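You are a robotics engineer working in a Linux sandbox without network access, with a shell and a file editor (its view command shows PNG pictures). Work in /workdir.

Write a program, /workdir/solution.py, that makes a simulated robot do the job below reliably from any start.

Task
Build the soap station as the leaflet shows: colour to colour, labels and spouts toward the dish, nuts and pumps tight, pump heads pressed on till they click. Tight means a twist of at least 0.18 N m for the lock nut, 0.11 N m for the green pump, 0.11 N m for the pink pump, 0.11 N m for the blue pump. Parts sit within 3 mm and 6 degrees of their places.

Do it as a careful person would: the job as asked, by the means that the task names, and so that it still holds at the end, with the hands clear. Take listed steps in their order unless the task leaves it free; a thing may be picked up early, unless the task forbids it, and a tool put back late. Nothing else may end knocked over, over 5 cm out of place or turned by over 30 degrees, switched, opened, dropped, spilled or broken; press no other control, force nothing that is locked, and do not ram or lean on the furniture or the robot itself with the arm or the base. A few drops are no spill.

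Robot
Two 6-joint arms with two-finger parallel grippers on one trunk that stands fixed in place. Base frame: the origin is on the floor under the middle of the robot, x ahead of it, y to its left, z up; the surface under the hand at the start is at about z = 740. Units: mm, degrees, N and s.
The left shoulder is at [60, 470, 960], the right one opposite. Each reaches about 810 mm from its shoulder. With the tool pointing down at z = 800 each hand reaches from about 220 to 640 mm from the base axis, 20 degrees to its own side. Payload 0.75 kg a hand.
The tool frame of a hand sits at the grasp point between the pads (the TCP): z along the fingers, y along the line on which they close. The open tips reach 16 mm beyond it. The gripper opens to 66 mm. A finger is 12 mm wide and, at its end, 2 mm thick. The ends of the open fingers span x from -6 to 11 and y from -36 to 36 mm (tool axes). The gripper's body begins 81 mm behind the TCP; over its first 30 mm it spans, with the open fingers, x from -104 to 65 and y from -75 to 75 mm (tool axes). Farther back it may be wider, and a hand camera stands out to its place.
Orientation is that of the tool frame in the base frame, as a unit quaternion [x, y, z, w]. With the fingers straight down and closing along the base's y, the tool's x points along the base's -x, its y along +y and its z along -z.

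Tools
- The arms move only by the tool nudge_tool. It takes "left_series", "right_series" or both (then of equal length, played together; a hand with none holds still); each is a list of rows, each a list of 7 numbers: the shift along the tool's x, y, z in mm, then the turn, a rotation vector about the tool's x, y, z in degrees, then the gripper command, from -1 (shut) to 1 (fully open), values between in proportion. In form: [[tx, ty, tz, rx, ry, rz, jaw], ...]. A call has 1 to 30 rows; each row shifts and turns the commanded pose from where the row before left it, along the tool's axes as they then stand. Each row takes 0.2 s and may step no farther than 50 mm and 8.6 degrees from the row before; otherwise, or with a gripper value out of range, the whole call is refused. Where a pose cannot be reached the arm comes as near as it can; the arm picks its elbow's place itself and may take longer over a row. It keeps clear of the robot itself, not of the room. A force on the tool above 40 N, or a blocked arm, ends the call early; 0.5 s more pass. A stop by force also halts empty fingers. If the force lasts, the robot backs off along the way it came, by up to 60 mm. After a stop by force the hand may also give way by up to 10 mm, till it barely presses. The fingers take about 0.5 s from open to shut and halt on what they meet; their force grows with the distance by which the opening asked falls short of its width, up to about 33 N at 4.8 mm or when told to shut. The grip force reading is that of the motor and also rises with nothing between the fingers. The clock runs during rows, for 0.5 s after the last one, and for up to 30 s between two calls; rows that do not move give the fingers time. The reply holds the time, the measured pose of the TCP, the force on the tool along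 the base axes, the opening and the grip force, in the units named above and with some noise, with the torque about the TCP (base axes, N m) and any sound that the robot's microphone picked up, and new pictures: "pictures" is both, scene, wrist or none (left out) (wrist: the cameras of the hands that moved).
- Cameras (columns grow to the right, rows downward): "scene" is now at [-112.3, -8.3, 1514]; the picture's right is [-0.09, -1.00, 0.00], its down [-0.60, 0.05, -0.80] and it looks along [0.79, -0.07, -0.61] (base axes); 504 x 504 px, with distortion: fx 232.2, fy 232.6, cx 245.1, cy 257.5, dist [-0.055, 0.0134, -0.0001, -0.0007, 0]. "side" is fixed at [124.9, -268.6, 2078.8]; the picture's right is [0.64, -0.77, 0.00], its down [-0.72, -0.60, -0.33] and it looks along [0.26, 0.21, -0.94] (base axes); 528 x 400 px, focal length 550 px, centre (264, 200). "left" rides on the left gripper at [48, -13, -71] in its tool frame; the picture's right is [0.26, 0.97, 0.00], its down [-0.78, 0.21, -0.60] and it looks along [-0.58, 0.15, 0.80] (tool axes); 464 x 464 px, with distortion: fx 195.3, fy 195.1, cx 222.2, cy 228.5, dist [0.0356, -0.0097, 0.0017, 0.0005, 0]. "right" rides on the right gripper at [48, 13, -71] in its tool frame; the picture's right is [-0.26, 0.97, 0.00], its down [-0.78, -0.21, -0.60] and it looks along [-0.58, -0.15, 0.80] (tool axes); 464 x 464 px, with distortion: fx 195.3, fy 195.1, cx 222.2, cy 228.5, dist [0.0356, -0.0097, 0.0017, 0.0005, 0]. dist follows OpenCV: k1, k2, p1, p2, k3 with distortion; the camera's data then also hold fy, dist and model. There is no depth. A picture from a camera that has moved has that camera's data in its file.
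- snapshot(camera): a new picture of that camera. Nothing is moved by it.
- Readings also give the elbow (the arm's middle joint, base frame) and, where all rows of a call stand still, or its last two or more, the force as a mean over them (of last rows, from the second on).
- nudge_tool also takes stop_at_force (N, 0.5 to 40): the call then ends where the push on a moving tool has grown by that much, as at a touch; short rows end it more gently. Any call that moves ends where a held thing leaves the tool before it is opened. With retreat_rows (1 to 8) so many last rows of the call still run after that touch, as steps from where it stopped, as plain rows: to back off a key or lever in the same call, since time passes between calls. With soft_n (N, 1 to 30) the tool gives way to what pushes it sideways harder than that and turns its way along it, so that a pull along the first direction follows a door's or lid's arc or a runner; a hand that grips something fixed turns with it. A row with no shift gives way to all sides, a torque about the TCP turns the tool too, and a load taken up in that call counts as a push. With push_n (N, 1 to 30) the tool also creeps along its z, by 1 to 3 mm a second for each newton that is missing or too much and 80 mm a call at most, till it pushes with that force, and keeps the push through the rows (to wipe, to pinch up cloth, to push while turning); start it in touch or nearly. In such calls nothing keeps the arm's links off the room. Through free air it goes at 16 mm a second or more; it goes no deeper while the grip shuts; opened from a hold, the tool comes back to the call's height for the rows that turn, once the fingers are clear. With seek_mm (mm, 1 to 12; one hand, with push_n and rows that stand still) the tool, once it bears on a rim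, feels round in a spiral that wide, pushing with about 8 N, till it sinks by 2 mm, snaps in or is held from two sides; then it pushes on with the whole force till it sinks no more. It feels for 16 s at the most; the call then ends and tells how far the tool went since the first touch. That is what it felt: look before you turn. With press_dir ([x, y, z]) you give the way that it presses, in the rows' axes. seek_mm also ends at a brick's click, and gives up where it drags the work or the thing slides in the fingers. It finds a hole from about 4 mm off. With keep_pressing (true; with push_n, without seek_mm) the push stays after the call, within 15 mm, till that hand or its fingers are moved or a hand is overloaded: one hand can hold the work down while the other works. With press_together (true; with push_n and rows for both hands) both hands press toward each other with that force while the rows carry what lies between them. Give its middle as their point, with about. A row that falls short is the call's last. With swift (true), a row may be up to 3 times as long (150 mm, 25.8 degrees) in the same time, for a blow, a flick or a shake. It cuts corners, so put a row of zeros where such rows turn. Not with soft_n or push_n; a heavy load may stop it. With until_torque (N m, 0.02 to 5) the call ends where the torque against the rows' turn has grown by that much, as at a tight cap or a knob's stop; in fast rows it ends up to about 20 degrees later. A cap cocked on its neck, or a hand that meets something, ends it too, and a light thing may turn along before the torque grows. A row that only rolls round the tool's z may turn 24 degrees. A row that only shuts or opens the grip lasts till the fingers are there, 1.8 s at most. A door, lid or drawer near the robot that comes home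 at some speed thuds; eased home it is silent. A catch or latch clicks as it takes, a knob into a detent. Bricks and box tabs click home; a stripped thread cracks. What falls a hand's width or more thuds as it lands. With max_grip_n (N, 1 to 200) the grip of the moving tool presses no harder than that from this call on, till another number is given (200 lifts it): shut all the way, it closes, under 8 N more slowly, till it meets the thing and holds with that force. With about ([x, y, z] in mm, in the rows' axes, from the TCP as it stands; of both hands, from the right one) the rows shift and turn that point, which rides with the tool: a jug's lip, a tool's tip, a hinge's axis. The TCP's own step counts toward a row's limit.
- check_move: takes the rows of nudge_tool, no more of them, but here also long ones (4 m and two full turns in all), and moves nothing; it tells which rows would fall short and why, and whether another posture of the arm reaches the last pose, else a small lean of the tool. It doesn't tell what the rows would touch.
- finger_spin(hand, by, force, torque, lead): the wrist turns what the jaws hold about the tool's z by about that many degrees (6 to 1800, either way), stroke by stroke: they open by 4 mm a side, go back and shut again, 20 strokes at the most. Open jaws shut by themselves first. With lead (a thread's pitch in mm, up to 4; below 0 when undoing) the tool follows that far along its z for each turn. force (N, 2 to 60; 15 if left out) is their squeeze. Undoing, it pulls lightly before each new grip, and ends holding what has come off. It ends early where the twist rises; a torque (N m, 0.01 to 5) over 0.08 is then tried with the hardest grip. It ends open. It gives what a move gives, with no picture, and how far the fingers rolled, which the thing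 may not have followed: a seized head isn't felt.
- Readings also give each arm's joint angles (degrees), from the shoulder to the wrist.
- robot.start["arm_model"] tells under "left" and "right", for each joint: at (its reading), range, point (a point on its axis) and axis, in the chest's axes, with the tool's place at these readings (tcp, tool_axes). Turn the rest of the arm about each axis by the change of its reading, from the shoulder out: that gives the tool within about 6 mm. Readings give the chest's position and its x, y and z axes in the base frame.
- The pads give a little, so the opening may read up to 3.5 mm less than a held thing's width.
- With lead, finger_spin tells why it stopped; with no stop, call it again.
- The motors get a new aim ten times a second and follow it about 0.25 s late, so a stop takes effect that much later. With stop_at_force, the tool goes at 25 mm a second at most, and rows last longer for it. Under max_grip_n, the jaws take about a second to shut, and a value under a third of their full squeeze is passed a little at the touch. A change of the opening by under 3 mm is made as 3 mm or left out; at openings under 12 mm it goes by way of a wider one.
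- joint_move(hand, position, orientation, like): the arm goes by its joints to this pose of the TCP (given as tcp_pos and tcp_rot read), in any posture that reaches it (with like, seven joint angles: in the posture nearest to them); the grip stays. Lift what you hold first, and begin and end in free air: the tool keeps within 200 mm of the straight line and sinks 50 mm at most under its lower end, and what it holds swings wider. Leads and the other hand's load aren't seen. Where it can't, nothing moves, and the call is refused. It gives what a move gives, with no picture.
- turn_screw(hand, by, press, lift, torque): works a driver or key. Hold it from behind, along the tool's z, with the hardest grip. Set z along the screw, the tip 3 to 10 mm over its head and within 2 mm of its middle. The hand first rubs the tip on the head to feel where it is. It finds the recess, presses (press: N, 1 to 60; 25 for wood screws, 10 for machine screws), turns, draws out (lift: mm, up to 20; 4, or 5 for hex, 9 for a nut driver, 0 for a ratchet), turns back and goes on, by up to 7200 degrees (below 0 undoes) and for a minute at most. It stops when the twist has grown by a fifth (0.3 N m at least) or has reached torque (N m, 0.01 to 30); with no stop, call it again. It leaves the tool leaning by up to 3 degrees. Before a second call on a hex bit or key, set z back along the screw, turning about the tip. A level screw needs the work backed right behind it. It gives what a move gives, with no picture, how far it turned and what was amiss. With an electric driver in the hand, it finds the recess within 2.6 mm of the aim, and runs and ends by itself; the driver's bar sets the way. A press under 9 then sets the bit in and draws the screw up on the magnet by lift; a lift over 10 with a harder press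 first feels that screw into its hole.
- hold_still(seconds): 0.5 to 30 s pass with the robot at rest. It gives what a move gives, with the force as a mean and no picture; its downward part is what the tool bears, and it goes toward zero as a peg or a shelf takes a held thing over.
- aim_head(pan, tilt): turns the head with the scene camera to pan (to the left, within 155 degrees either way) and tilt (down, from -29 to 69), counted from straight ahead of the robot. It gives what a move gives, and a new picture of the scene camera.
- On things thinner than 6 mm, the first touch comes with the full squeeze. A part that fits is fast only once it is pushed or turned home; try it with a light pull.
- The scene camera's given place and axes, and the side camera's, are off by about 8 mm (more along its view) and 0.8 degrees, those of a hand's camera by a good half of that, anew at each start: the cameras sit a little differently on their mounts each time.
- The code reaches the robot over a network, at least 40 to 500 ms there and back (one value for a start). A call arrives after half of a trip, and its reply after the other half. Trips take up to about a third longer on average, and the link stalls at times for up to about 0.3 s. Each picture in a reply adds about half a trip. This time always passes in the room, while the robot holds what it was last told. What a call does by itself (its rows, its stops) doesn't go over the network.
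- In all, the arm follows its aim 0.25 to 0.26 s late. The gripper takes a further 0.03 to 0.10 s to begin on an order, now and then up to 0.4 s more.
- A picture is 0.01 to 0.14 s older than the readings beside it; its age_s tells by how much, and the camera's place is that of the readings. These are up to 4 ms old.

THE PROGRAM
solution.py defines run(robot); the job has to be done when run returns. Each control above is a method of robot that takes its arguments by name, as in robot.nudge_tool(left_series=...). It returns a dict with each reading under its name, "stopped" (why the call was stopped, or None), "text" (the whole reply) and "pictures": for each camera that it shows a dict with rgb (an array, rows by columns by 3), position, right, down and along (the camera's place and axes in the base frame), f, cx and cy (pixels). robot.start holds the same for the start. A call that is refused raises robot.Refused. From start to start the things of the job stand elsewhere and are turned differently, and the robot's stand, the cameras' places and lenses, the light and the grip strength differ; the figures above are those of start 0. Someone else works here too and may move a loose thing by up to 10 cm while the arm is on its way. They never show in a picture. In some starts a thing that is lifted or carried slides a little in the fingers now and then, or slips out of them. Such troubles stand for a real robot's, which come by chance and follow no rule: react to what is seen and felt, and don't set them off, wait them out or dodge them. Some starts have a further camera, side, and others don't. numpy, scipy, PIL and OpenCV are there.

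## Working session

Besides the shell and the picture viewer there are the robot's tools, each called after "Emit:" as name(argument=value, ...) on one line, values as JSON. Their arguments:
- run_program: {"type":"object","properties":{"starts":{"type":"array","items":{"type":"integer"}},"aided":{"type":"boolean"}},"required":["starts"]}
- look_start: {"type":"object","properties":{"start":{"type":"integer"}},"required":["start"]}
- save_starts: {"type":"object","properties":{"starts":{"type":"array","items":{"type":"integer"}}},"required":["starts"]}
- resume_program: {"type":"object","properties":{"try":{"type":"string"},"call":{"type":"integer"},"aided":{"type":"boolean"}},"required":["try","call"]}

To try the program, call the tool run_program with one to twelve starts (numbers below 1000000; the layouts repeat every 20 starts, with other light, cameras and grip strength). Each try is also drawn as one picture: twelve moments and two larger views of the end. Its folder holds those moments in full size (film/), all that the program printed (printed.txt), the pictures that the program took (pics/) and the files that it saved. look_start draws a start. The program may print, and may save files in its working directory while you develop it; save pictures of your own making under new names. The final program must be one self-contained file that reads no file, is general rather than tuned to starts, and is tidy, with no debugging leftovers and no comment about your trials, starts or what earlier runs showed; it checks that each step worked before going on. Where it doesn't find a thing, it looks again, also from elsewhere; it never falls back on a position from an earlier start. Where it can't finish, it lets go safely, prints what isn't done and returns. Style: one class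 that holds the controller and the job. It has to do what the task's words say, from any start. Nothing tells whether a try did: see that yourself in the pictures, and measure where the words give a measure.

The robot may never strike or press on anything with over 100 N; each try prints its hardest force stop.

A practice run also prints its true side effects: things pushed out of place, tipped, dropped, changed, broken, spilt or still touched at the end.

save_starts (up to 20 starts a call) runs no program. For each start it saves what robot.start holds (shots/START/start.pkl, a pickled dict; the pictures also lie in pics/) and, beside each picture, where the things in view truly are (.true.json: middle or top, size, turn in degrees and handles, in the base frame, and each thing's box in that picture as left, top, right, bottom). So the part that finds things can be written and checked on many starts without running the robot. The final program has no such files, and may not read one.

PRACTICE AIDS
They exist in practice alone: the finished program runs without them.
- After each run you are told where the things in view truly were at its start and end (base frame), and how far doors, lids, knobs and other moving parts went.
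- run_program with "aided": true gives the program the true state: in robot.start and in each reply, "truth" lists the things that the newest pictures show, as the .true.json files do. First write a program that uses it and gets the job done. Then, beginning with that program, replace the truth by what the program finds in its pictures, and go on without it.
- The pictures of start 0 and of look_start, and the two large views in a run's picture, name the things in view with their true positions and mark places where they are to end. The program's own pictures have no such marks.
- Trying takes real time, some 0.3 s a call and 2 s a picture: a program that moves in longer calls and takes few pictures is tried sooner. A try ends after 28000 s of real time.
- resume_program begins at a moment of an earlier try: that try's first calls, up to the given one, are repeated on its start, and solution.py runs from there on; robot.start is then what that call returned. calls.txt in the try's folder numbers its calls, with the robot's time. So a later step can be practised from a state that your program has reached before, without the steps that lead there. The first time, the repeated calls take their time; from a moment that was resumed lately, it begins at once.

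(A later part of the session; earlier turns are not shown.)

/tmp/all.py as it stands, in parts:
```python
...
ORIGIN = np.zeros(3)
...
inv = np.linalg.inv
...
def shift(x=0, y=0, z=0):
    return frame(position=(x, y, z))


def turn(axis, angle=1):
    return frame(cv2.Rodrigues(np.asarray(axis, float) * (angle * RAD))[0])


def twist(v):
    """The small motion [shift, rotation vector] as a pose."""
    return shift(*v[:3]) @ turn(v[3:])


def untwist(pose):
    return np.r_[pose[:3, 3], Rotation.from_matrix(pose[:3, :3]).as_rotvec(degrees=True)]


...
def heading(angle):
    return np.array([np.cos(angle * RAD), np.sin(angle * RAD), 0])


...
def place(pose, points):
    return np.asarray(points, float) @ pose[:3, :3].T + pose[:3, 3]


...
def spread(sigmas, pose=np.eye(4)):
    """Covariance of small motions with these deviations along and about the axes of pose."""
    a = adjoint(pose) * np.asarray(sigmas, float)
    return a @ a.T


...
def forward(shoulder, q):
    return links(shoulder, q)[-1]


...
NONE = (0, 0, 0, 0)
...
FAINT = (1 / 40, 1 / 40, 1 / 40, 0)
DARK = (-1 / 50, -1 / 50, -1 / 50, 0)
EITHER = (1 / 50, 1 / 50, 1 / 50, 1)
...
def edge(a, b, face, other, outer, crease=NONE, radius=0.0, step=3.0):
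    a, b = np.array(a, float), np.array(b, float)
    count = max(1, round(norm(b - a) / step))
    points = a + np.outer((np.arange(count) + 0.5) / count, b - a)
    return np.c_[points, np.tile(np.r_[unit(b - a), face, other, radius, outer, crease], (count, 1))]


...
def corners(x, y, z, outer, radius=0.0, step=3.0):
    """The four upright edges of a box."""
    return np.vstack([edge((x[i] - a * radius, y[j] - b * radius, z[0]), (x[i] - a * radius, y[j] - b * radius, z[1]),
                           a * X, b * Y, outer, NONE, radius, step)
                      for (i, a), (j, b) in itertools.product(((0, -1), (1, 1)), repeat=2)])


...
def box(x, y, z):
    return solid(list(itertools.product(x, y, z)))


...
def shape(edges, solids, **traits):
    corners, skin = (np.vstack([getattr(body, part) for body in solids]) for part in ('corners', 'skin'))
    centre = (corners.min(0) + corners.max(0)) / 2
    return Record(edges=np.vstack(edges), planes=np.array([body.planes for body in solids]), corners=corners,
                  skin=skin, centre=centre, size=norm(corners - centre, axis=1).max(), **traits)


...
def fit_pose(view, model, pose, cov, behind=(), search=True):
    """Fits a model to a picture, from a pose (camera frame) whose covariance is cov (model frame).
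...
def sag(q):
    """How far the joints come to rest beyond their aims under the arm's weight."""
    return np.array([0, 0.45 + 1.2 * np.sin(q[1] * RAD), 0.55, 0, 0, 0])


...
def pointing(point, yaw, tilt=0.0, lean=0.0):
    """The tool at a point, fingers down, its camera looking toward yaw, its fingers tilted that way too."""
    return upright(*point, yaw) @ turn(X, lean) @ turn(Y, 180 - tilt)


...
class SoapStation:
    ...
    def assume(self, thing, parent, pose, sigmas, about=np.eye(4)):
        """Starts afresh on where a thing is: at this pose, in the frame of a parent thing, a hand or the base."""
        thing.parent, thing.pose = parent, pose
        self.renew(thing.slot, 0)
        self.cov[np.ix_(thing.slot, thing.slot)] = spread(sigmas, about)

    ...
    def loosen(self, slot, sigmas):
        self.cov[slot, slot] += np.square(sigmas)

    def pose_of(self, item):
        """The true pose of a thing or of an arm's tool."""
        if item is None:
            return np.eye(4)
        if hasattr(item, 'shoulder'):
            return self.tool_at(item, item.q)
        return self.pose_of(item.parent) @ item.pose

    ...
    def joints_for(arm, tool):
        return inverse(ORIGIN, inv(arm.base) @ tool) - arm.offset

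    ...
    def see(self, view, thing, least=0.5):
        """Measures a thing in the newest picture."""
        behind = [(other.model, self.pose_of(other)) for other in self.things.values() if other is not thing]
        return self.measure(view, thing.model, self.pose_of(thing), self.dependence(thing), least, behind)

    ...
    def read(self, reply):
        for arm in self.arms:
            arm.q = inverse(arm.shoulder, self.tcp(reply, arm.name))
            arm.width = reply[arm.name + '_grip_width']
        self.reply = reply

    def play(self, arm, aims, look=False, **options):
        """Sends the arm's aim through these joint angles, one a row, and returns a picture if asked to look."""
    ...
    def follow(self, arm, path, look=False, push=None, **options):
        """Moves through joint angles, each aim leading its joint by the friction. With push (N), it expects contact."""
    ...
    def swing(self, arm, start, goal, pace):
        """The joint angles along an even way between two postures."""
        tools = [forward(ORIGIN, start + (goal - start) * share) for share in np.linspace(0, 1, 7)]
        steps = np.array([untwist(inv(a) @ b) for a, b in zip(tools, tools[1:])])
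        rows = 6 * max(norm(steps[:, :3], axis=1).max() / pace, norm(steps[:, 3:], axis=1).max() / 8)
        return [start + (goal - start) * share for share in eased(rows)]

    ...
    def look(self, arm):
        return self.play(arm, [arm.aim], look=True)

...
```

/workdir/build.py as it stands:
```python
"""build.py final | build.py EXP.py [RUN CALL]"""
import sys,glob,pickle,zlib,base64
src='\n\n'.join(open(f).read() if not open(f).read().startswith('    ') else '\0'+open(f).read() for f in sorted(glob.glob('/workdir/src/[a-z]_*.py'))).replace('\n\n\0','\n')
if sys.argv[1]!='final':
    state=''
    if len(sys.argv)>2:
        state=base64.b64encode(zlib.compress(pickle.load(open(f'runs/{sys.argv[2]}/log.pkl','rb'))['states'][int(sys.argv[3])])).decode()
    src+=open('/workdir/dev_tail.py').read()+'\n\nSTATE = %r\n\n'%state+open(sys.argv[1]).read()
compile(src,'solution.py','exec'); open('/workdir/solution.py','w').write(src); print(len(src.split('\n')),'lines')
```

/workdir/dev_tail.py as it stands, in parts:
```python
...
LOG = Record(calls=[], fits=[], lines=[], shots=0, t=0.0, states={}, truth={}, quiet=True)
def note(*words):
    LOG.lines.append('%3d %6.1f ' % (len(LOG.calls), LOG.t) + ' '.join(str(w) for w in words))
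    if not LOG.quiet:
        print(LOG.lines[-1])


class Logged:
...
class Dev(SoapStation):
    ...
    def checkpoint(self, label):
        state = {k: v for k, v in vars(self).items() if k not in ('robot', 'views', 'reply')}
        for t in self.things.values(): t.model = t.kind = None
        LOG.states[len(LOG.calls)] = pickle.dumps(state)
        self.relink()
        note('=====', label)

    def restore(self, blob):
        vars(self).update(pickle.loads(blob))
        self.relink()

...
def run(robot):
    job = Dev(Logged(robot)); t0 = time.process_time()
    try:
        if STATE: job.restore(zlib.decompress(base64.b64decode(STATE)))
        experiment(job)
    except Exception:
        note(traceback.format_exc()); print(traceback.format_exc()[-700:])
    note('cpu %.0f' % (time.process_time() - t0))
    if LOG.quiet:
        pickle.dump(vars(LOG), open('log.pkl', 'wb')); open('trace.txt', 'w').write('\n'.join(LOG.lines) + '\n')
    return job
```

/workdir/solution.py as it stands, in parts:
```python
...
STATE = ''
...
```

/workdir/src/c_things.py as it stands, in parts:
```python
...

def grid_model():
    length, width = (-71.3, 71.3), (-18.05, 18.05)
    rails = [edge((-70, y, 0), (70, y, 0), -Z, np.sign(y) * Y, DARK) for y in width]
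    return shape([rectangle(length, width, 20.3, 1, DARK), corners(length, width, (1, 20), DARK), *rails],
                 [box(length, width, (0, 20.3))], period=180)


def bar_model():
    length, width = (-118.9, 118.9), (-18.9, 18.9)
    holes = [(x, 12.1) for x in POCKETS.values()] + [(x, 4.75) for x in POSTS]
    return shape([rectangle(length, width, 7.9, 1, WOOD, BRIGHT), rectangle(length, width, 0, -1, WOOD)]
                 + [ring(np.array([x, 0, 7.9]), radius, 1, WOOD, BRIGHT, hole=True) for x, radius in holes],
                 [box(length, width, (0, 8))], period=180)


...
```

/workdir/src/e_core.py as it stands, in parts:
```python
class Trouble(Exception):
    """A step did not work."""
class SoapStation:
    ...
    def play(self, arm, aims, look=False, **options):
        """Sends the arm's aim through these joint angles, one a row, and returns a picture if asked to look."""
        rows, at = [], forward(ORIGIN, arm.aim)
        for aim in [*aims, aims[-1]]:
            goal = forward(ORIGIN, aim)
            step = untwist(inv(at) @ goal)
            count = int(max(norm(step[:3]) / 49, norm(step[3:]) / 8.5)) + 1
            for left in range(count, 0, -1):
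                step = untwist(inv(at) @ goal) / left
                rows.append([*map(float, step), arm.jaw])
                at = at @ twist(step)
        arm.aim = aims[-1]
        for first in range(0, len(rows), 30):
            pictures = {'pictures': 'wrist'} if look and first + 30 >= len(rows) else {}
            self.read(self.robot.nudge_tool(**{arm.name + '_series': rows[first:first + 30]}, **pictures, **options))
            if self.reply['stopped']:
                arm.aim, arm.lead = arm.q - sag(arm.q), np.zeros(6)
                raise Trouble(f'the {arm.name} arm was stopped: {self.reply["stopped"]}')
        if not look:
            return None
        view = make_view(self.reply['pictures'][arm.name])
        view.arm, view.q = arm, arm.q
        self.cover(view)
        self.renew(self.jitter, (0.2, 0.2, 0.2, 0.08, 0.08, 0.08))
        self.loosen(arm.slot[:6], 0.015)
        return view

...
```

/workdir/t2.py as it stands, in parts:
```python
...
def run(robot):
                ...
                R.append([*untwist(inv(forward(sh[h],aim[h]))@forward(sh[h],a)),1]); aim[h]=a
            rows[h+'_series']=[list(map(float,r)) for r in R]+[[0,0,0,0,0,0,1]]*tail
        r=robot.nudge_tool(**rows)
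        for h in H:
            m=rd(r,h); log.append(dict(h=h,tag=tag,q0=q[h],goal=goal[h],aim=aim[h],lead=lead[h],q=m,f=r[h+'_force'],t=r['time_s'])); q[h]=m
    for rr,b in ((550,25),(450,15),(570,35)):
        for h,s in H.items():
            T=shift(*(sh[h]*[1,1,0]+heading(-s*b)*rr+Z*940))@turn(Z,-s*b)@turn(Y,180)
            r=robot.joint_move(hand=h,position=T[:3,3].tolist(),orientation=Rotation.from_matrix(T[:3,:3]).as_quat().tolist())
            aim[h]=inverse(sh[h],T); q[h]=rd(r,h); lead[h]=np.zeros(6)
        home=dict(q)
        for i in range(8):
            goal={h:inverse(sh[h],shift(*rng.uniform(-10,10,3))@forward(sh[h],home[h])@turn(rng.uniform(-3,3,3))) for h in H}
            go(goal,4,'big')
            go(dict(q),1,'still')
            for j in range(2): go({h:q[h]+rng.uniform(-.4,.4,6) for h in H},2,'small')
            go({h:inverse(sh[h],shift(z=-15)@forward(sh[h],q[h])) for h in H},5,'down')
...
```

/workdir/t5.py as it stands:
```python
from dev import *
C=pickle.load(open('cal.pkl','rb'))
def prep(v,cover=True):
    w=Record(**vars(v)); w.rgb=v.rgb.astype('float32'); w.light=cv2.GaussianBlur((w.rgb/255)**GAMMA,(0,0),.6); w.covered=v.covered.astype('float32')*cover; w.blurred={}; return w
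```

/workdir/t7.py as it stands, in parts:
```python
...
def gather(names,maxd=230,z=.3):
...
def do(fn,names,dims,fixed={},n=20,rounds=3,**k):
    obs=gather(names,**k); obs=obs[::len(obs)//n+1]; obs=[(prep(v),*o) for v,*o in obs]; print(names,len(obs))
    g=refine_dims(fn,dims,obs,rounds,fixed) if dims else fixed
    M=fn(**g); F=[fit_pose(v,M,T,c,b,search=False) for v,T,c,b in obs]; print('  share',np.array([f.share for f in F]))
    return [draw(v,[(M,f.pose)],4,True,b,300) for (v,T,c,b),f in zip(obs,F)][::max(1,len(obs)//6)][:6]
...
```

View /workdir/v/a.png

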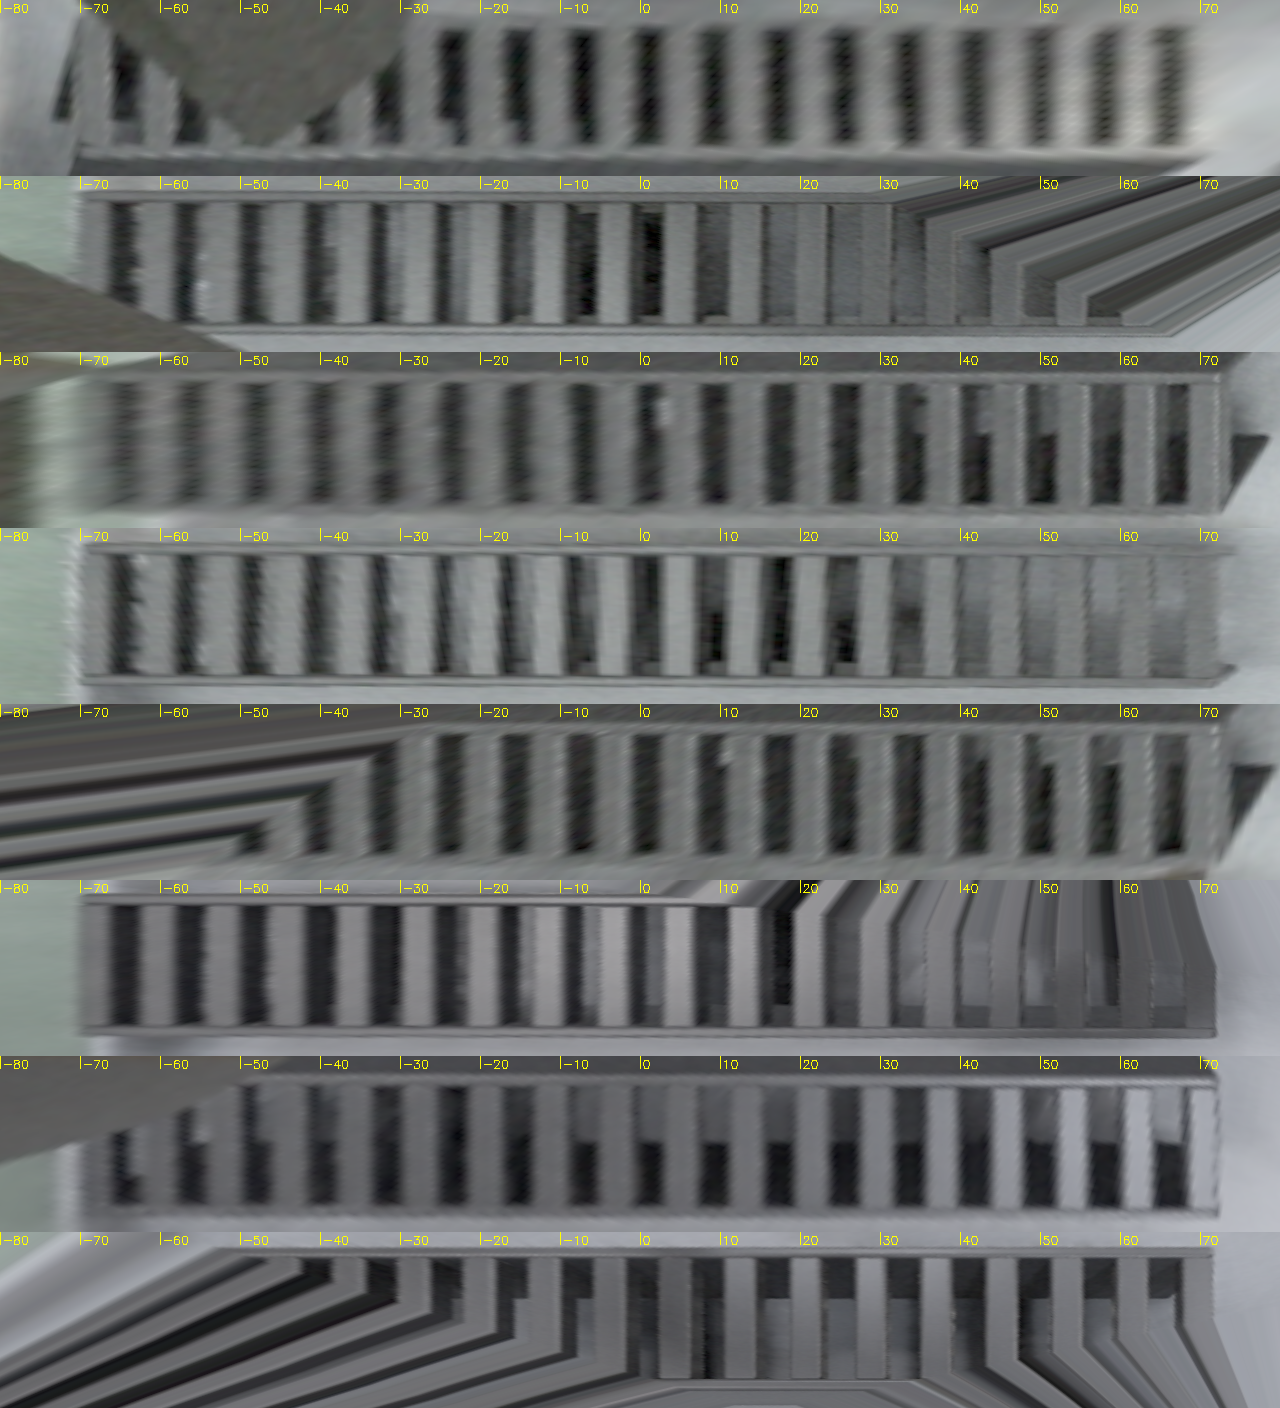

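```bash
cd /workdir && cat > t13.py <<'E'
from t7 import *
def gm(l=71,w=18,h=20.9,t=3.8,r=2.4):
    edges=[];solids=[box((-l,l),(-w,w),(h-3,h))]
    for s in (-1,1):
        rail=sorted((s*w,s*(w-r)))
        edges+=[edge((-l+1,s*w,z),(l-1,s*w,z),f*Z,s*Y,DARK,step=4) for z,f in((h,1),(0,-1))]+[corners((-l,l),rail,(1,h-4),DARK,step=1),edge((s*l,-w,h),(s*l,w,h),Z,s*X,EITHER,step=1.5)]
        edges+=[edge((s*x,-12,h),(s*x,12,h),Z,s*X,NONE,FAINT,step=8) for x in np.linspace(t-l,l,18)]
        solids.append(box((-l,l),rail,(0,h)))
    return shape(edges,solids,period=180)
ims=do(gm,['grid'],['l','w','h','t'],rounds=3)
obs=gather(['grid'],maxd=330); rng=np.random.default_rng(0); M=gm(); R=[]
for v,T,c,b in obs:
    v=prep(v); row=[]
    for k in range(3):
        d=rng.normal(size=6)*(3,3,.3,.1,.1,2); f=fit_pose(v,M,T@twist(d),spread((3,3,.4,.2,.2,3)),b); row+=[untwist(inv(T)@f.pose)[0],f.share]
    row+=[fit_pose(v,M,T@shift(x),spread((1,1,.4,.2,.2,1)),b,search=False).share for x in (0,-8.1,8.1)]
    R.append(row)
print(np.array(R).round(2)[::2])
E
python t13.py
```

```text
['grid'] 20
l=70.99(0.08) w=17.94(0.04) h=20.31(0.12) t=3.64(0.06) bias 0.09 rms 0.27
l=71.05(0.07) w=17.94(0.04) h=20.09(0.11) t=3.59(0.06) bias 0.08 rms 0.24
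l=71.08(0.07) w=17.94(0.04) h=20.03(0.11) t=3.56(0.06) bias 0.07 rms 0.24
  share [0.8  0.97 0.79 0.98 0.83 0.99 0.91 0.97 0.99 0.94 0.83 0.92 0.76 1.   0.8  0.75 0.89 0.95 0.95 0.91]
[[ 0.51  0.75  0.6   0.75  0.6   0.75  0.75  0.68  0.54]
 [ 1.16  0.97  1.15  0.97  1.17  0.97  0.97  0.82  0.8 ]
 [ 1.13  0.81  1.19  0.81  1.16  0.82  0.81  0.51  0.5 ]
 [ 1.34  0.97  1.46  0.97  1.4   0.97  0.97  0.74  0.74]
 [ 0.61  0.81  0.71  0.83  0.69  0.84  0.76  0.66  0.59]
 [ 0.69  0.99  0.73  0.99  0.76  0.99  0.99  0.91  0.73]
 [ 1.07  0.9   1.01  0.89  1.01  0.89  0.89  0.69  0.66]
 [ 1.28  0.99  1.36  0.99  1.37  0.99  0.99  0.97  0.81]
 [ 0.49  1.    0.66  0.99  0.71  0.98  0.99  0.8   0.99]
 [ 1.31  0.95  1.31  0.95  1.32  0.95  0.95  0.79  0.67]
 [-7.61  0.63  0.76  0.74  0.79  0.77  0.7   0.62  0.62]
 [ 0.63  0.97  0.78  0.96  0.63  0.97  0.97  0.74  0.94]
 [ 0.62  0.67  0.59  0.65  0.58  0.66  0.79  0.46  0.38]
 [ 0.42  1.    0.81  1.    0.65  1.    1.    0.82  0.82]
 [-1.32  0.73 -1.28  0.73 -1.11  0.75  0.72  0.61  0.51]
 [-1.    0.99 -1.    0.99 -1.02  0.99  0.99  0.75  0.91]
 [-0.11  0.97 -0.04  0.98 -0.03  0.98  0.98  0.91  0.71]
 [-1.    0.8  -1.16  0.8  -1.05  0.8   0.81  0.6   0.48]
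 [-0.53  0.99 -0.57  0.99 -1.23  0.88  0.99  0.96  0.73]
 [-0.34  0.87 -0.25  0.89 -0.27  0.89  0.87  0.69  0.56]]
```

```bash
cd /workdir && python - <<'E'
p='/workdir/src/c_things.py'; s=open(p).read()
a=s.index("def grid_model"); b=s.index("def bar_model")
s=s[:a]+'''def grid_model():
    length, edges, solids = (-71, 71), [], [box((-71, 71), (-18, 18), (17, 20))]
    for s in (-1, 1):
        rail = sorted((s * 18, s * 15.6))
        edges += [edge((-70, s * 18, z), (70, s * 18, z), face * Z, s * Y, DARK, step=4) for z, face in ((20, 1), (0, -1))]
        edges += [corners(length, rail, (1, 16), DARK, step=1), edge((s * 71, -18, 20), (s * 71, 18, 20), Z, s * X, EITHER, step=1.5)]
        edges += [edge((s * x, -12, 20), (s * x, 12, 20), Z, s * X, NONE, FAINT, step=8) for x in np.linspace(-67.45, 71, 18)]
        solids.append(box(length, rail, (0, 20)))
    return shape(edges, solids, period=180)


'''+s[b:]
open(p,'w').write(s)
p='/workdir/dev_tail.py'; s=open(p).read()
s=s.replace("note(traceback.format_exc()); print(traceback.format_exc()[-700:])","note(traceback.format_exc()[-500:]); print(traceback.format_exc()[-150:])")
open(p,'w').write(s)
E
python build.py x5.py 012_start14 41; cat > tr.sh <<'E'
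#!/bin/bash
# tr.sh RUN [from-call] : trace without good fits
awk -v n=${2:-0} '$1+0>=n || $1!~/^[0-9]+$/' /workdir/runs/$1/trace.txt | grep -v "fit .* ok" | cut -c1-${3:-150} | sed 's/  */ /g'
E
chmod +x tr.sh
```

```text
1198 lines
```

Emit:
resume_program(try="012_start14", call=41)

```text
start 14: the program crashed; ended at 85 s after 0 calls; force stops 0; side effects: none; picture: runs/013_start14/film.png
truly, at the start (base frame, mm): soap station stand middle [427.0, -15.0, 800.0], turned 13.0 degrees; drip dish middle [376.0, -200.0, 752.0], turned 0.0 degrees; drip grid middle [376.0, -275.0, 754.0], turned 0.0 degrees; lock bar middle [426.0, -347.0, 760.0], turned 0.0 degrees; green pump bottle middle [462.0, 201.0, 800.0], turned -90.0 degrees; pink pump bottle middle [462.0, 349.0, 800.0], turned -90.0 degrees; blue pump bottle middle [462.0, 275.0, 800.0], turned -90.0 degrees; lock nut middle [517.0, -211.0, 753.0], turned 86.0 degrees; lock nut middle [495.0, -259.0, 753.0], turned 79.0 degrees; green pump middle [390.0, 275.0, 802.0], turned -90.0 degrees; green pump head middle [317.0, 200.0, 753.0], turned -25.0 degrees; pink pump middle [390.0, 201.0, 802.0], turned -90.0 degrees; pink pump head middle [317.0, 274.0, 753.0], turned -25.0 degrees; blue pump middle [390.0, 349.0, 802.0], turned -90.0 degrees; blue pump head middle [317.0, 348.0, 753.0], turned -25.0 degrees; pump bottle tray middle [426.0, 275.0, 779.0], turned -90.0 degrees
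truly, at the end (base frame, mm): soap station stand middle [427.0, -15.0, 800.0], turned 13.0 degrees; drip dish middle [435.0, -48.0, 760.0], turned 13.0 degrees; drip grid middle [376.0, -275.0, 754.0], turned 0.0 degrees; lock bar middle [426.0, -347.0, 760.0], turned 0.0 degrees; green pump bottle middle [462.0, 201.0, 800.0], turned -90.0 degrees; pink pump bottle middle [462.0, 349.0, 800.0], turned -90.0 degrees; blue pump bottle middle [462.0, 275.0, 800.0], turned -90.0 degrees; lock nut middle [517.0, -211.0, 753.0], turned 86.0 degrees; lock nut middle [495.0, -259.0, 753.0], turned 79.0 degrees; green pump middle [390.0, 275.0, 802.0], turned -90.0 degrees; green pump head middle [317.0, 200.0, 753.0], turned -25.0 degrees; pink pump middle [390.0, 201.0, 802.0], turned -90.0 degrees; pink pump head middle [317.0, 274.0, 753.0], turned -25.0 degrees; blue pump middle [390.0, 349.0, 802.0], turned -90.0 degrees; blue pump head middle [317.0, 348.0, 753.0], turned -25.0 degrees; soap stand tray middle [426.0, -275.0, 748.0], turned -90.0 degrees
Traceback (most recent call last):
  File "solution.py", line 1146, in run
    job = Dev(Logged(robot)); t0 = time.process_time()
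  File "solution.py", line 627, in __init__
    self.arms = [self.make_arm(name, side) for name, side in (('left', 1), ('right', -1))]
                 ~~~~~~~~~~~~~^^^^^^^^^^^^
  File "solution.py", line 646, in make_arm
    mount=inv(self.tcp(start, name)) @ make_view(start['pictures'][name]).pose,
                                                 ~~~~~~~~~~~~~~~~~^^^^^^
KeyError: 'left'
```

```bash
cd /workdir && ./tr.sh 013_start14
```

```text
awk: fatal: cannot open file `/workdir/runs/013_start14/trace.txt' for reading: No such file or directory
```

```bash
cd /workdir && python - <<'E'
p='/workdir/dev_tail.py'; s=open(p).read()
s=s.replace('''    job = Dev(Logged(robot)); t0 = time.process_time()
    try:
        if STATE: job.restore(zlib.decompress(base64.b64decode(STATE)))
''','''    t0 = time.process_time()
    if STATE:
        job = Dev.__new__(Dev); job.robot, job.views = Logged(robot), []; LOG.calls += [('', {}, '')] * BASE
        job.restore(zlib.decompress(base64.b64decode(STATE))); job.read(robot.start)
    else:
        job = Dev(Logged(robot))
    try:
''')
open(p,'w').write(s)
p='/workdir/build.py'; s=open(p).read()
s=s.replace("STATE = %r\\n\\n'%state","STATE = %r\\nBASE = %d\\n\\n'%(state,int(sys.argv[3]) if state else 0)")
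open(p,'w').write(s)
E
python build.py x5.py 012_start14 41
```

```text
1203 lines
```

Emit:
resume_program(try="012_start14", call=41)

```text
start 14: the program ran to its end; ended at 350 s after 148 calls; force stops 0; side effects: ss nut1 is still touched; picture: runs/014_start14/film.png
truly, at the start (base frame, mm): soap station stand middle [427.0, -15.0, 800.0], turned 13.0 degrees; drip dish middle [376.0, -200.0, 752.0], turned 0.0 degrees; drip grid middle [376.0, -275.0, 754.0], turned 0.0 degrees; lock bar middle [426.0, -347.0, 760.0], turned 0.0 degrees; green pump bottle middle [462.0, 201.0, 800.0], turned -90.0 degrees; pink pump bottle middle [462.0, 349.0, 800.0], turned -90.0 degrees; blue pump bottle middle [462.0, 275.0, 800.0], turned -90.0 degrees; lock nut middle [517.0, -211.0, 753.0], turned 86.0 degrees; lock nut middle [495.0, -259.0, 753.0], turned 79.0 degrees; green pump middle [390.0, 275.0, 802.0], turned -90.0 degrees; green pump head middle [317.0, 200.0, 753.0], turned -25.0 degrees; pink pump middle [390.0, 201.0, 802.0], turned -90.0 degrees; pink pump head middle [317.0, 274.0, 753.0], turned -25.0 degrees; blue pump middle [390.0, 349.0, 802.0], turned -90.0 degrees; blue pump head middle [317.0, 348.0, 753.0], turned -25.0 degrees; pump bottle tray middle [426.0, 275.0, 779.0], turned -90.0 degrees
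truly, at the end (base frame, mm): soap station stand middle [427.0, -16.0, 800.0], turned 13.0 degrees; drip dish middle [434.0, -50.0, 760.0], turned 13.0 degrees; drip grid middle [434.0, -49.0, 766.0], turned -167.0 degrees; lock bar middle [420.0, 17.0, 841.0], turned -167.0 degrees; green pump bottle middle [364.0, 5.0, 808.0], turned 13.0 degrees; pink pump bottle middle [419.0, 18.0, 808.0], turned 13.0 degrees; blue pump bottle middle [474.0, 31.0, 808.0], turned 13.0 degrees; lock nut middle [517.0, -211.0, 753.0], turned 86.0 degrees; lock nut middle [317.0, -4.0, 869.0], turned 116.0 degrees; green pump middle [390.0, 275.0, 802.0], turned -90.0 degrees; green pump head middle [317.0, 200.0, 753.0], turned -25.0 degrees; pink pump middle [390.0, 201.0, 802.0], turned -90.0 degrees; pink pump head middle [317.0, 274.0, 753.0], turned -25.0 degrees; blue pump middle [390.0, 349.0, 802.0], turned -90.0 degrees; blue pump head middle [317.0, 348.0, 753.0], turned -25.0 degrees; pump bottle tray middle [426.0, 275.0, 779.0], turned -90.0 degrees
```

```bash
cd /workdir && ./tr.sh 014_start14; tail -2 runs/014_start14/calls.txt | cut -c1-100
```

```text
 41 0.0 plan grid 3.553241542450838 right -30
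 49 96.7 gripped grid 34.9 of 36 [ 1.07 0.2 0.34 -0.19 -0.22 -0.09]
 54 109.7 hover [-0.06 0.05 17.72 0.13 -0.06 -0.37]
 55 111.7 sunk [-1.33 -0.18 14.06 0.36 0.19 -0.08]
 56 113.5 sunk [-2.28 -1.2 12.96 0.39 0.18 0.03]
 57 115.1 sunk [-1.44 -0.92 12.45 0.58 0.04 0.34]
 58 116.8 sunk [-1.02 -0.85 11.47 0.88 0.01 0.14]
 61 120.3 fit grid BAD share 0.38 n 59 off 1.9 [-0.1 -0.3 -0. 0.1 0.1 -0.1]
 62 121.4 fit grid BAD share 0.30 n 46 off 1.9 [-0.1 0.3 -0. -0.1 0.1 0.1]
 64 123.5 fit grid BAD share 0.42 n 66 off 1.4 [-0.1 0.1 -0. -0. 0.1 0.1]
 64 123.5 hover [-0.6 -0.14 16.19 0.15 -0.21 -0.13]
 65 125.5 sunk [ 0.68 -0.28 12.08 0.28 -0.59 0.06]
 66 127.3 sunk [ 0.32 -0.65 8.3 0.21 -0.54 0.2 ]
 67 129.1 sunk [ 0.26 -0.36 4.62 0.29 -0.57 0.04]
 68 130.8 short 2.5215425565478427 [-1.55 -1.66 2.53 -0.17 -0.51 0.04]
 70 134.5 left [-0.13 0.03 2.67 -0.15 -0.02 0.06]
 70 134.5 ===== grid
 70 134.5 plan green bottle 0.4604410776752291 left -10
 79 152.8 gripped green bottle 20.5 of 22 [ 0.49 0.19 3.38 -0.1 0.46 0.07]
 85 163.7 hover [ 0.33 0.5 22.61 0.19 -0.14 -0.12]
 86 165.6 sunk [-0.44 0.55 16.93 0.13 0.08 -0.12]
 87 167.4 sunk [-0.72 -0.43 12.16 -0.04 0.26 -0.11]
 88 169.2 sunk [-0.6 0.15 7.24 -0.01 0.15 -0.1 ]
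 89 171.0 short -0.14545887275653513 [-0.1 -1.5 -0.13 -0.38 0.15 -0.16]
 91 174.8 left [ 0.37 -1.13 0.37 -0.04 -0.13 -0.19]
 91 174.8 ===== green bottle
 91 174.8 plan pink bottle 0.5515776717183474 left 10
100 191.5 gripped pink bottle 20.8 of 22 [-0.19 -0.49 -0.26 -0.37 0.15 0.22]
107 205.6 hover [ 0.79 -1.24 25.18 -0.25 -0.27 -0.01]
108 207.5 sunk [ 0.18 -1.83 20.99 -0.36 -0.04 0.02]
109 209.3 sunk [-0.37 -0.56 17.76 0.02 0.1 0.02]
110 211.1 sunk [-0.97 0.99 10.43 0.58 0.26 -0.07]
111 213.1 short 0.030922008220045427 [-0.21 -0.55 0.03 0.5 0.18 0.06]
113 216.9 left [-0.44 -0.68 -0.4 0.43 0.24 0.58]
113 216.9 ===== pink bottle
113 216.9 plan blue bottle 0.7019279829209623 left 20
122 230.2 gripped blue bottle 20.8 of 22 [-0.22 -0.78 1.04 0.21 -0.59 -0.08]
127 242.1 hover [-0.06 -0.33 21.93 -0.11 0.04 -0.16]
128 244.0 sunk [-0.57 1.2 18.2 0.06 0.08 -0.1 ]
129 245.8 sunk [-0.14 0.37 15.12 -0.11 0.06 -0. ]
130 247.6 sunk [ 0. 0.64 12.31 -0.02 -0. 0.02]
131 249.3 sunk [-0.07 0.75 9.11 -0.02 -0. 0.03]
132 251.3 short 0.22709400134692714 [-0.08 -0.56 0.24 -0.26 0. -0.13]
134 254.7 left [ 0.19 -0.24 0.05 0.18 -0.06 0.95]
134 254.7 ===== blue bottle
134 254.7 plan bar 2.1084511093835534 right -30
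150 278.5 gripped bar 36.8 of 37.8 [ 2.53 0.48 -1.18 -0.09 0.03 -0.04]
157 293.5 hover [-0.01 0.44 32.64 -0.01 -0.19 -0.07]
158 295.4 sunk [-0.58 -0.84 29.07 -0.24 -0.05 0.33]
159 297.2 sunk [-0.05 -0.2 23.66 -0.23 -0.41 0.07]
160 299.0 sunk [-0.94 -1.23 22.19 -0.48 -0. -0.21]
161 300.8 sunk [-0.14 -0.4 16.28 -0.02 -0.42 -0.12]
162 303.0 short 2.719360718124335 [-0.86 -1.06 2.74 -0.22 -0.26 -0.1 ]
164 306.8 left [-0.74 0.63 1.1 -0.28 -0.01 -0.02]
164 306.8 ===== bar
164 306.8 plan nut 2 1.4058576441576414 right 0
174 324.9 gripped nut 2 24.0 of 24.6 [-1.39 1.1 0.5 -0.11 -0.23 -0.59]
182 338.0 ===== nut above
183 339.9 sunk [ 0.47 -2.32 15.08 -0.75 -0.49 -0.18]
184 341.7 sunk [ 0.64 -2.64 15.08 -0.75 -0.49 0.08]
185 343.5 sunk [ 0.6 -2.5 14.88 -0.75 -0.49 0.07]
186 345.3 sunk [ 0.69 -2.42 14.89 -0.75 -0.61 0.07]
187 347.1 sunk [ 0.74 -2.29 14.8 -0.63 -0.61 0.08]
188 348.9 sunk [ 0.74 -2.29 14.8 -0.63 -0.61 0.08]
189 349.9 on [ 0.72 -2.26 14.86 -0.59 -0.58 0.08]
189 349.9 ===== nut on
189 349.9 cpu 11
188 348.9 s nudge_tool
189 349.9 s nudge_tool
```

```bash
cd /workdir && cat > x4.py <<'E'
def experiment(s):
    for a in s.arms:
        s.follow(a, s.swing(a, a.q, s.joints_for(a, pointing(a.shoulder + (250, 40 * a.side, 70), 0)), 44))
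    a=s.arms[1]
    T=pointing(a.shoulder*(1,1,0)+540*heading(50)+(0,0,900),50,0)
    s.follow(a,s.swing(a,a.q,s.joints_for(a,T),40)); q0=a.q; aim0=a.aim; note('POSE',a.q)
    def rep(d): note(d[d!=0],a.q-q0,(forward(ORIGIN,a.q)-forward(ORIGIN,q0))[:3,3]@turn(Z,50)[:3,:3])
    for j,seq in ((3,(0,.3,.6,.9,1.2,.9,.6,.3,0)),(4,(.3,.6,.9,.6,.3,0))):
        for v in seq:
            d=np.eye(6)[j]*v; s.play(a,[aim0+d]); rep(d)
    note('joint_move')
    def jm(aim):
        P=forward(a.shoulder,aim); like=[aim[0],aim[1]-11.2,0,aim[2]+11.1,aim[3],aim[4]+.15,aim[5]]
        s.read(s.robot.joint_move(hand='right',position=P[:3,3].tolist(),orientation=Rotation.from_matrix(P[:3,:3]).as_quat().tolist(),like=like))
    for j,seq in ((3,(0,0,.3,.6,.9,1.2,.9,.6,.3,0)),(4,(.3,.6,.9,.6,.3,0)),(0,(.2,.4,.6,.8,.6,.4,.2,0,-.2)),(1,(.5,1,1.5,1,.5,0,-.5))):
        for v in seq:
            d=np.eye(6)[j]*v; jm(aim0+d); rep(d)
    note(s.reply['text'][:100], [k for k in s.reply])
E
python build.py x4.py
```

```text
1183 lines
```

Emit:
run_program(starts=[14])

```text
start 14: the program ran to its end; ended at 51 s after 50 calls; force stops 0; side effects: none; picture: runs/015_start14/film.png
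truly, at the start (base frame, mm): soap station stand middle [427.0, -15.0, 800.0], turned 13.0 degrees; drip dish middle [376.0, -200.0, 752.0], turned 0.0 degrees; drip grid middle [376.0, -275.0, 754.0], turned 0.0 degrees; lock bar middle [426.0, -347.0, 760.0], turned 0.0 degrees; green pump bottle middle [462.0, 201.0, 800.0], turned -90.0 degrees; pink pump bottle middle [462.0, 349.0, 800.0], turned -90.0 degrees; blue pump bottle middle [462.0, 275.0, 800.0], turned -90.0 degrees; lock nut middle [517.0, -211.0, 753.0], turned 86.0 degrees; lock nut middle [495.0, -259.0, 753.0], turned 79.0 degrees; green pump middle [390.0, 275.0, 802.0], turned -90.0 degrees; green pump head middle [317.0, 200.0, 753.0], turned -25.0 degrees; pink pump middle [390.0, 201.0, 802.0], turned -90.0 degrees; pink pump head middle [317.0, 274.0, 753.0], turned -25.0 degrees; blue pump middle [390.0, 349.0, 802.0], turned -90.0 degrees; blue pump head middle [317.0, 348.0, 753.0], turned -25.0 degrees; pump bottle tray middle [426.0, 275.0, 779.0], turned -90.0 degrees
truly, at the end (base frame, mm): soap station stand middle [427.0, -15.0, 800.0], turned 13.0 degrees; drip dish middle [376.0, -200.0, 752.0], turned 0.0 degrees; drip grid middle [376.0, -275.0, 754.0], turned 0.0 degrees; lock bar middle [426.0, -347.0, 760.0], turned 0.0 degrees; green pump bottle middle [462.0, 201.0, 800.0], turned -90.0 degrees; pink pump bottle middle [462.0, 349.0, 800.0], turned -90.0 degrees; blue pump bottle middle [462.0, 275.0, 800.0], turned -90.0 degrees; lock nut middle [517.0, -211.0, 753.0], turned 86.0 degrees; lock nut middle [495.0, -259.0, 753.0], turned 79.0 degrees; green pump middle [390.0, 275.0, 802.0], turned -90.0 degrees; green pump head middle [317.0, 200.0, 753.0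], turned -25.0 degrees; pink pump middle [390.0, 201.0, 802.0], turned -90.0 degrees; pink pump head middle [317.0, 274.0, 753.0], turned -25.0 degrees; blue pump middle [390.0, 349.0, 802.0], turned -90.0 degrees; blue pump head middle [317.0, 348.0, 753.0], turned -25.0 degrees; soap stand tray middle [426.0, -275.0, 748.0], turned -90.0 degrees
```

```bash
cd /workdir && ./tr.sh 015_start14
```

```text
 3 10.8 POSE [50.21 53.27 44.99 -0.16 81.94 0.18]
 4 11.8 [] [ 0.02 -0.06 0.11 -0.05 -0.15 0.02] [ 0.14 -0.01 -0. ]
 5 12.8 [0.3] [ 0.04 -0.04 0.07 -0.04 -0.65 0.3 ] [ 2.01 0.25 -0. ]
 6 13.8 [0.6] [ 0.03 -0.1 0.18 0.17 -0.54 0.27] [ 1.21 0.89 -0. ]
 7 14.8 [0.9] [ 0.02 -0.08 0.18 0.54 -0.86 0.3 ] [ 2.31 2.07 -0.2 ]
 8 15.7 [1.2] [ 0.01 -0.07 0.18 0.79 -0.87 0.25] [ 2.31 2.85 -0.3 ]
 9 16.7 [0.9] [ 0.04 -0.1 0.28 0.89 -0.73 0.26] [ 1.44 3.42 -0.5 ]
 10 17.7 [0.6] [ 0.05 0.09 0.04 0.42 -0.33 0.35] [ 0.88 1.91 -1.1 ]
 11 18.7 [0.3] [ 0.02 0.11 0.04 0.47 -0.49 0.31] [ 1.44 1.86 -1.2 ]
 12 19.7 [] [-0.02 0.05 0.1 -0.2 -0.57 0.27] [ 1.49 -0.84 -1. ]
 13 20.7 [0.3] [ 0.03 0.14 0.06 -0.15 -0.25 0.31] [ 0.47 -0.25 -1.6 ]
 14 21.7 [0.6] [ 0.04 0.11 0.63 -0.16 -0.54 0.33] [-0.93 -0.13 -4.3 ]
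 15 22.7 [0.9] [ 0.02 -0.01 0.81 -0.23 0.06 0.31] [-3.67 -0.6 -4.1 ]
 16 23.6 [0.6] [ 0.01 0.02 0.31 -0.17 0.38 0.29] [-2.67 -0.55 -1.8 ]
 17 24.6 [0.3] [ 0.07 0.08 0.19 -0.42 -0.07 0.39] [-0.64 -0.8 -1.7 ]
 18 25.6 [] [ 0.03 0.02 0.37 -0.2 -0.55 0.32] [ 0.32 -0.38 -2.1 ]
 18 25.6 joint_move
 19 26.4 [] [ 0.06 0.01 0.21 -0.26 -0.22 0.35] [-0.1 -0.35 -1.2 ]
 20 27.2 [] [ 0.05 0.03 0.16 -0.26 -0.2 0.34] [-0.04 -0.42 -1.1 ]
 21 28.0 [0.3] [ 0.06 0.12 -0.11 -0.26 -0.02 0.35] [ 0.4 -0.32 -0.6 ]
 22 28.8 [0.6] [ 0.06 0.1 -0.08 0.15 0.04 0.3 ] [ 0.1 1.13 -0.5 ]
 23 29.6 [0.9] [ 0.09 0.09 -0.17 0.52 0.09 0.37] [ 0.3 2.6 -0. ]
 24 30.4 [1.2] [ 0.07 0.14 -0.42 0.99 0.2 0.29] [0.92 4.04 0.9 ]
 25 31.2 [0.9] [ 0.05 0.26 -0.62 1.04 0.39 0.27] [1. 4.1 0.8]
 26 32.0 [0.6] [ 0.05 0.15 -0.39 0.53 -0.26 0.33] [2.4 2.27 0.6 ]
 27 32.8 [0.3] [ 0.07 0.23 -0.38 0.58 -0.25 0.24] [ 2.22 2.65 -0.2 ]
 28 33.6 [] [ 0.05 0.21 -0.36 0.15 0.21 0.18] [ 0.59 1.01 -0.1 ]
 29 34.4 [0.3] [ 0.05 0.25 -0.43 0.15 0.24 0.18] [ 0.73 1. -0.1 ]
 30 35.2 [0.6] [ 0.05 0.16 0.05 0.15 -0.16 0.18] [ 0.16 1.05 -1.8 ]
 31 36.0 [0.9] [ 0.05 0.03 -0.13 0.09 0.82 0.19] [-2.35 0.77 0.4 ]
 32 36.8 [0.6] [ 0.05 0.15 -0.35 0. 0.2 0.05] [0.61 0.51 0.4 ]
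 33 37.6 [0.3] [ 0.05 0.15 -0.33 0. 0.18 0.05] [0.61 0.51 0.3 ]
 34 38.4 [] [ 0.07 0.3 -0.58 0.01 0.03 0.07] [2.05 0.67 0.2 ]
 35 39.2 [0.2] [ 0.08 0.28 -0.54 0.01 -0. 0.07] [1.98 0.75 0.1 ]
 36 40.0 [0.4] [ 0.35 0.07 -0.12 -0.04 -0.3 0.1 ] [ 1.49 3.21 -0. ]
 37 40.8 [0.6] [ 0.58 0.2 -0.36 -0.15 -0.15 0.24] [ 1.79 5.03 -0. ]
 38 41.5 [0.8] [ 0.74 0.18 -0.33 -0.15 -0.16 0.25] [ 1.71 6.52 -0. ]
 39 42.3 [0.6] [ 0.74 0.18 -0.32 -0.15 -0.18 0.25] [ 1.71 6.52 -0.1 ]
 40 43.1 [0.4] [ 0.75 0.23 -0.37 -0.25 -0.11 0.27] [ 1.68 6.24 -0.2 ]
 41 43.9 [0.2] [ 0.74 0.21 -0.34 -0.25 -0.13 0.27] [ 1.61 6.18 -0.2 ]
 42 44.7 [] [ 0.51 0.28 0.03 -0.09 -0.77 0.27] [ 2.24 4.49 -2.8 ]
 43 45.5 [-0.2] [ 0.21 0.2 0.11 0. -0.32 0.21] [ 0.39 2.02 -2.5 ]
 44 46.3 [0.5] [ 0.21 0.26 0.03 -0.1 -0.24 0.23] [ 0.43 1.67 -2.6 ]
 45 47.1 [1.] [ 0.21 0.93 -0.08 -0.06 -0.19 0.22] [-0.06 1.78 -8.4 ]
 46 47.9 [1.5] [ 0.2 1.11 0.06 0.04 -0.55 0.2 ] [ 0.39 2.02 -10.8 ]
 47 48.7 [1.] [ 0.2 1.4 -0.03 0.08 -0.14 0.19] [ -1.02 2.15 -13.1 ]
 48 49.5 [0.5] [ 0.25 1.35 -0.03 -0.07 -0.14 0.26] [ -0.95 2.07 -12.6 ]
 49 50.3 [] [ 0.22 1.4 -0.19 -0.18 0.02 0.25] [ -0.86 1.5 -12.2 ]
 50 51.1 [-0.5] [ 0.24 1.05 0.02 -0.22 -0.2 0.27] [ -0.58 1.47 -10. ]
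 50 51.1 time_s: 51.1
left_tcp_pos: [309.7, 512.7, 1027.5]
left_tcp_rot: [0.0, 1.0, 0.002, -0.003]
left_force ['stopped', 'text', 'time_s', 'left_tcp_pos', 'left_tcp_rot', 'left_force', 'left_ft_torque', 'left_grip_width', 'left_grip_force', 'left_j
 50 51.1 cpu 0
```

```bash
cd /workdir && cat > x6.py <<'E'
def experiment(s):
    T=s.things; st=T['stand']; a=s.arms[1]; t=a.held
    def rel(): return untwist(inv(s.pose_of(st)@t.seat)@s.pose_of(t))
    def above(h): return shift(z=h)@s.pose_of(st)@t.seat@inv(t.pose)
    def txt(): return ' | '.join(l for l in s.reply['text'].split('\n') if not l.startswith(('left','chest','head pan','right_joint','right_elbow','right joints','right_tcp','time_s')))
    foot=place(t.pose,ORIGIN)
    note('start',rel())
    s.play(a,[a.aim],push_n=6,seek_mm=4); note('seek',rel(),txt())
    v=s.look(a); s.see(v,st); s.see(v,t); note('seen',rel()); s.checkpoint('sought')
    for k in range(3):
        s.read(s.robot.finger_spin(hand='right',by=360,force=15,torque=0.25,lead=1.5)); note('spin',rel(),txt())
        a.jaw=a.width/33-1; a.aim=a.q-sag(a.q)
        if a.held: s.assume(t,st,inv(s.pose_of(st))@s.pose_of(t),(1,1,3,2,2,2)); a.held=None
        s.loosen(t.slot,(0,0,2,0,0,0))
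        v=s.look(a); s.see(v,st); s.see(v,t); note('seen',rel(),'tool',untwist(inv(s.pose_of(st)@t.seat)@s.pose_of(a))[:3],a.q)
E
python build.py x6.py 014_start14 189
```

```text
1180 lines
```

Emit:
resume_program(try="014_start14", call=189)

```text
start 14: the program ran to its end; ended at 356 s after 1 calls; force stops 0; side effects: ss nut1 is still touched; picture: runs/016_start14/film.png
truly, at the start (base frame, mm): soap station stand middle [427.0, -15.0, 800.0], turned 13.0 degrees; drip dish middle [376.0, -200.0, 752.0], turned 0.0 degrees; drip grid middle [376.0, -275.0, 754.0], turned 0.0 degrees; lock bar middle [426.0, -347.0, 760.0], turned 0.0 degrees; green pump bottle middle [462.0, 201.0, 800.0], turned -90.0 degrees; pink pump bottle middle [462.0, 349.0, 800.0], turned -90.0 degrees; blue pump bottle middle [462.0, 275.0, 800.0], turned -90.0 degrees; lock nut middle [517.0, -211.0, 753.0], turned 86.0 degrees; lock nut middle [495.0, -259.0, 753.0], turned 79.0 degrees; green pump middle [390.0, 275.0, 802.0], turned -90.0 degrees; green pump head middle [317.0, 200.0, 753.0], turned -25.0 degrees; pink pump middle [390.0, 201.0, 802.0], turned -90.0 degrees; pink pump head middle [317.0, 274.0, 753.0], turned -25.0 degrees; blue pump middle [390.0, 349.0, 802.0], turned -90.0 degrees; blue pump head middle [317.0, 348.0, 753.0], turned -25.0 degrees; pump bottle tray middle [426.0, 275.0, 779.0], turned -90.0 degrees
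truly, at the end (base frame, mm): soap station stand middle [427.0, -16.0, 800.0], turned 13.0 degrees; drip dish middle [434.0, -50.0, 760.0], turned 13.0 degrees; drip grid middle [434.0, -49.0, 766.0], turned -167.0 degrees; lock bar middle [420.0, 17.0, 841.0], turned -167.0 degrees; green pump bottle middle [364.0, 5.0, 808.0], turned 14.0 degrees; pink pump bottle middle [419.0, 18.0, 808.0], turned 13.0 degrees; blue pump bottle middle [474.0, 31.0, 808.0], turned 13.0 degrees; lock nut middle [517.0, -211.0, 753.0], turned 86.0 degrees; lock nut middle [316.0, -6.0, 862.0], turned 107.0 degrees; green pump middle [390.0, 275.0, 802.0], turned -90.0 degrees; green pump head middle [317.0, 200.0, 753.0], turned -25.0 degrees; pink pump middle [390.0, 201.0, 802.0], turned -90.0 degrees; pink pump head middle [317.0, 274.0, 753.0], turned -25.0 degrees; blue pump middle [390.0, 349.0, 802.0], turned -90.0 degrees; blue pump head middle [317.0, 348.0, 753.0], turned -25.0 degrees; pump bottle tray middle [426.0, 275.0, 779.0], turned -90.0 degrees
 right arm was stopped: stopped in row 2 (right hand): it sank and bears again, or is held from two sides; the commanded pose is now the measured one
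```

```bash
cd /workdir && ./tr.sh 016_start14 0 700
```

```text
189 0.0 start [ 0.76 -2.17 14.96 -0.59 -0.58 0.08]
190 356.2 STOPPED nudge_tool stopped in row 2 (right hand): it sank and bears again, or is held from two sides; the commanded pose is now the measured one
190 356.2 nudge_tool {'the right tool went since the first touch': [-1.2, -1.3, -7.6]}
190 356.2 1153, in run
 experiment(job)
 ~~~~~~~~~~^^^^^
 File "solution.py", line 1172, in experiment
 s.play(a,[a.aim],push_n=6,seek_mm=4); note('seek',rel(),txt())
 ~~~~~~^^^^^^^^^^^^^^^^^^^^^^^^^^^^^^
 File "solution.py", line 779, in play
 raise Trouble(f'the {arm.name} arm was stopped: {self.reply["stopped"]}')
<run_path>.Trouble: the right arm was stopped: stopped in row 2 (right hand): it sank and bears again, or is held from two sides; the commanded pose is now the measured one

190 356.2 cpu 0
```

```bash
cd /workdir && python - <<'E'
p='/workdir/src/e_core.py'; s=open(p).read()
s=s.replace('''                arm.aim, arm.lead = arm.q - sag(arm.q), np.zeros(6)
                raise Trouble(f'the {arm.name} arm was stopped: {self.reply["stopped"]}')
''','''                arm.aim, arm.lead = arm.q, np.zeros(6)
                if not options:
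                    raise Trouble(f'the {arm.name} arm was stopped: {self.reply["stopped"]}')
''')
open(p,'w').write(s)
E
python build.py x6.py 014_start14 189
```

```text
1181 lines
```

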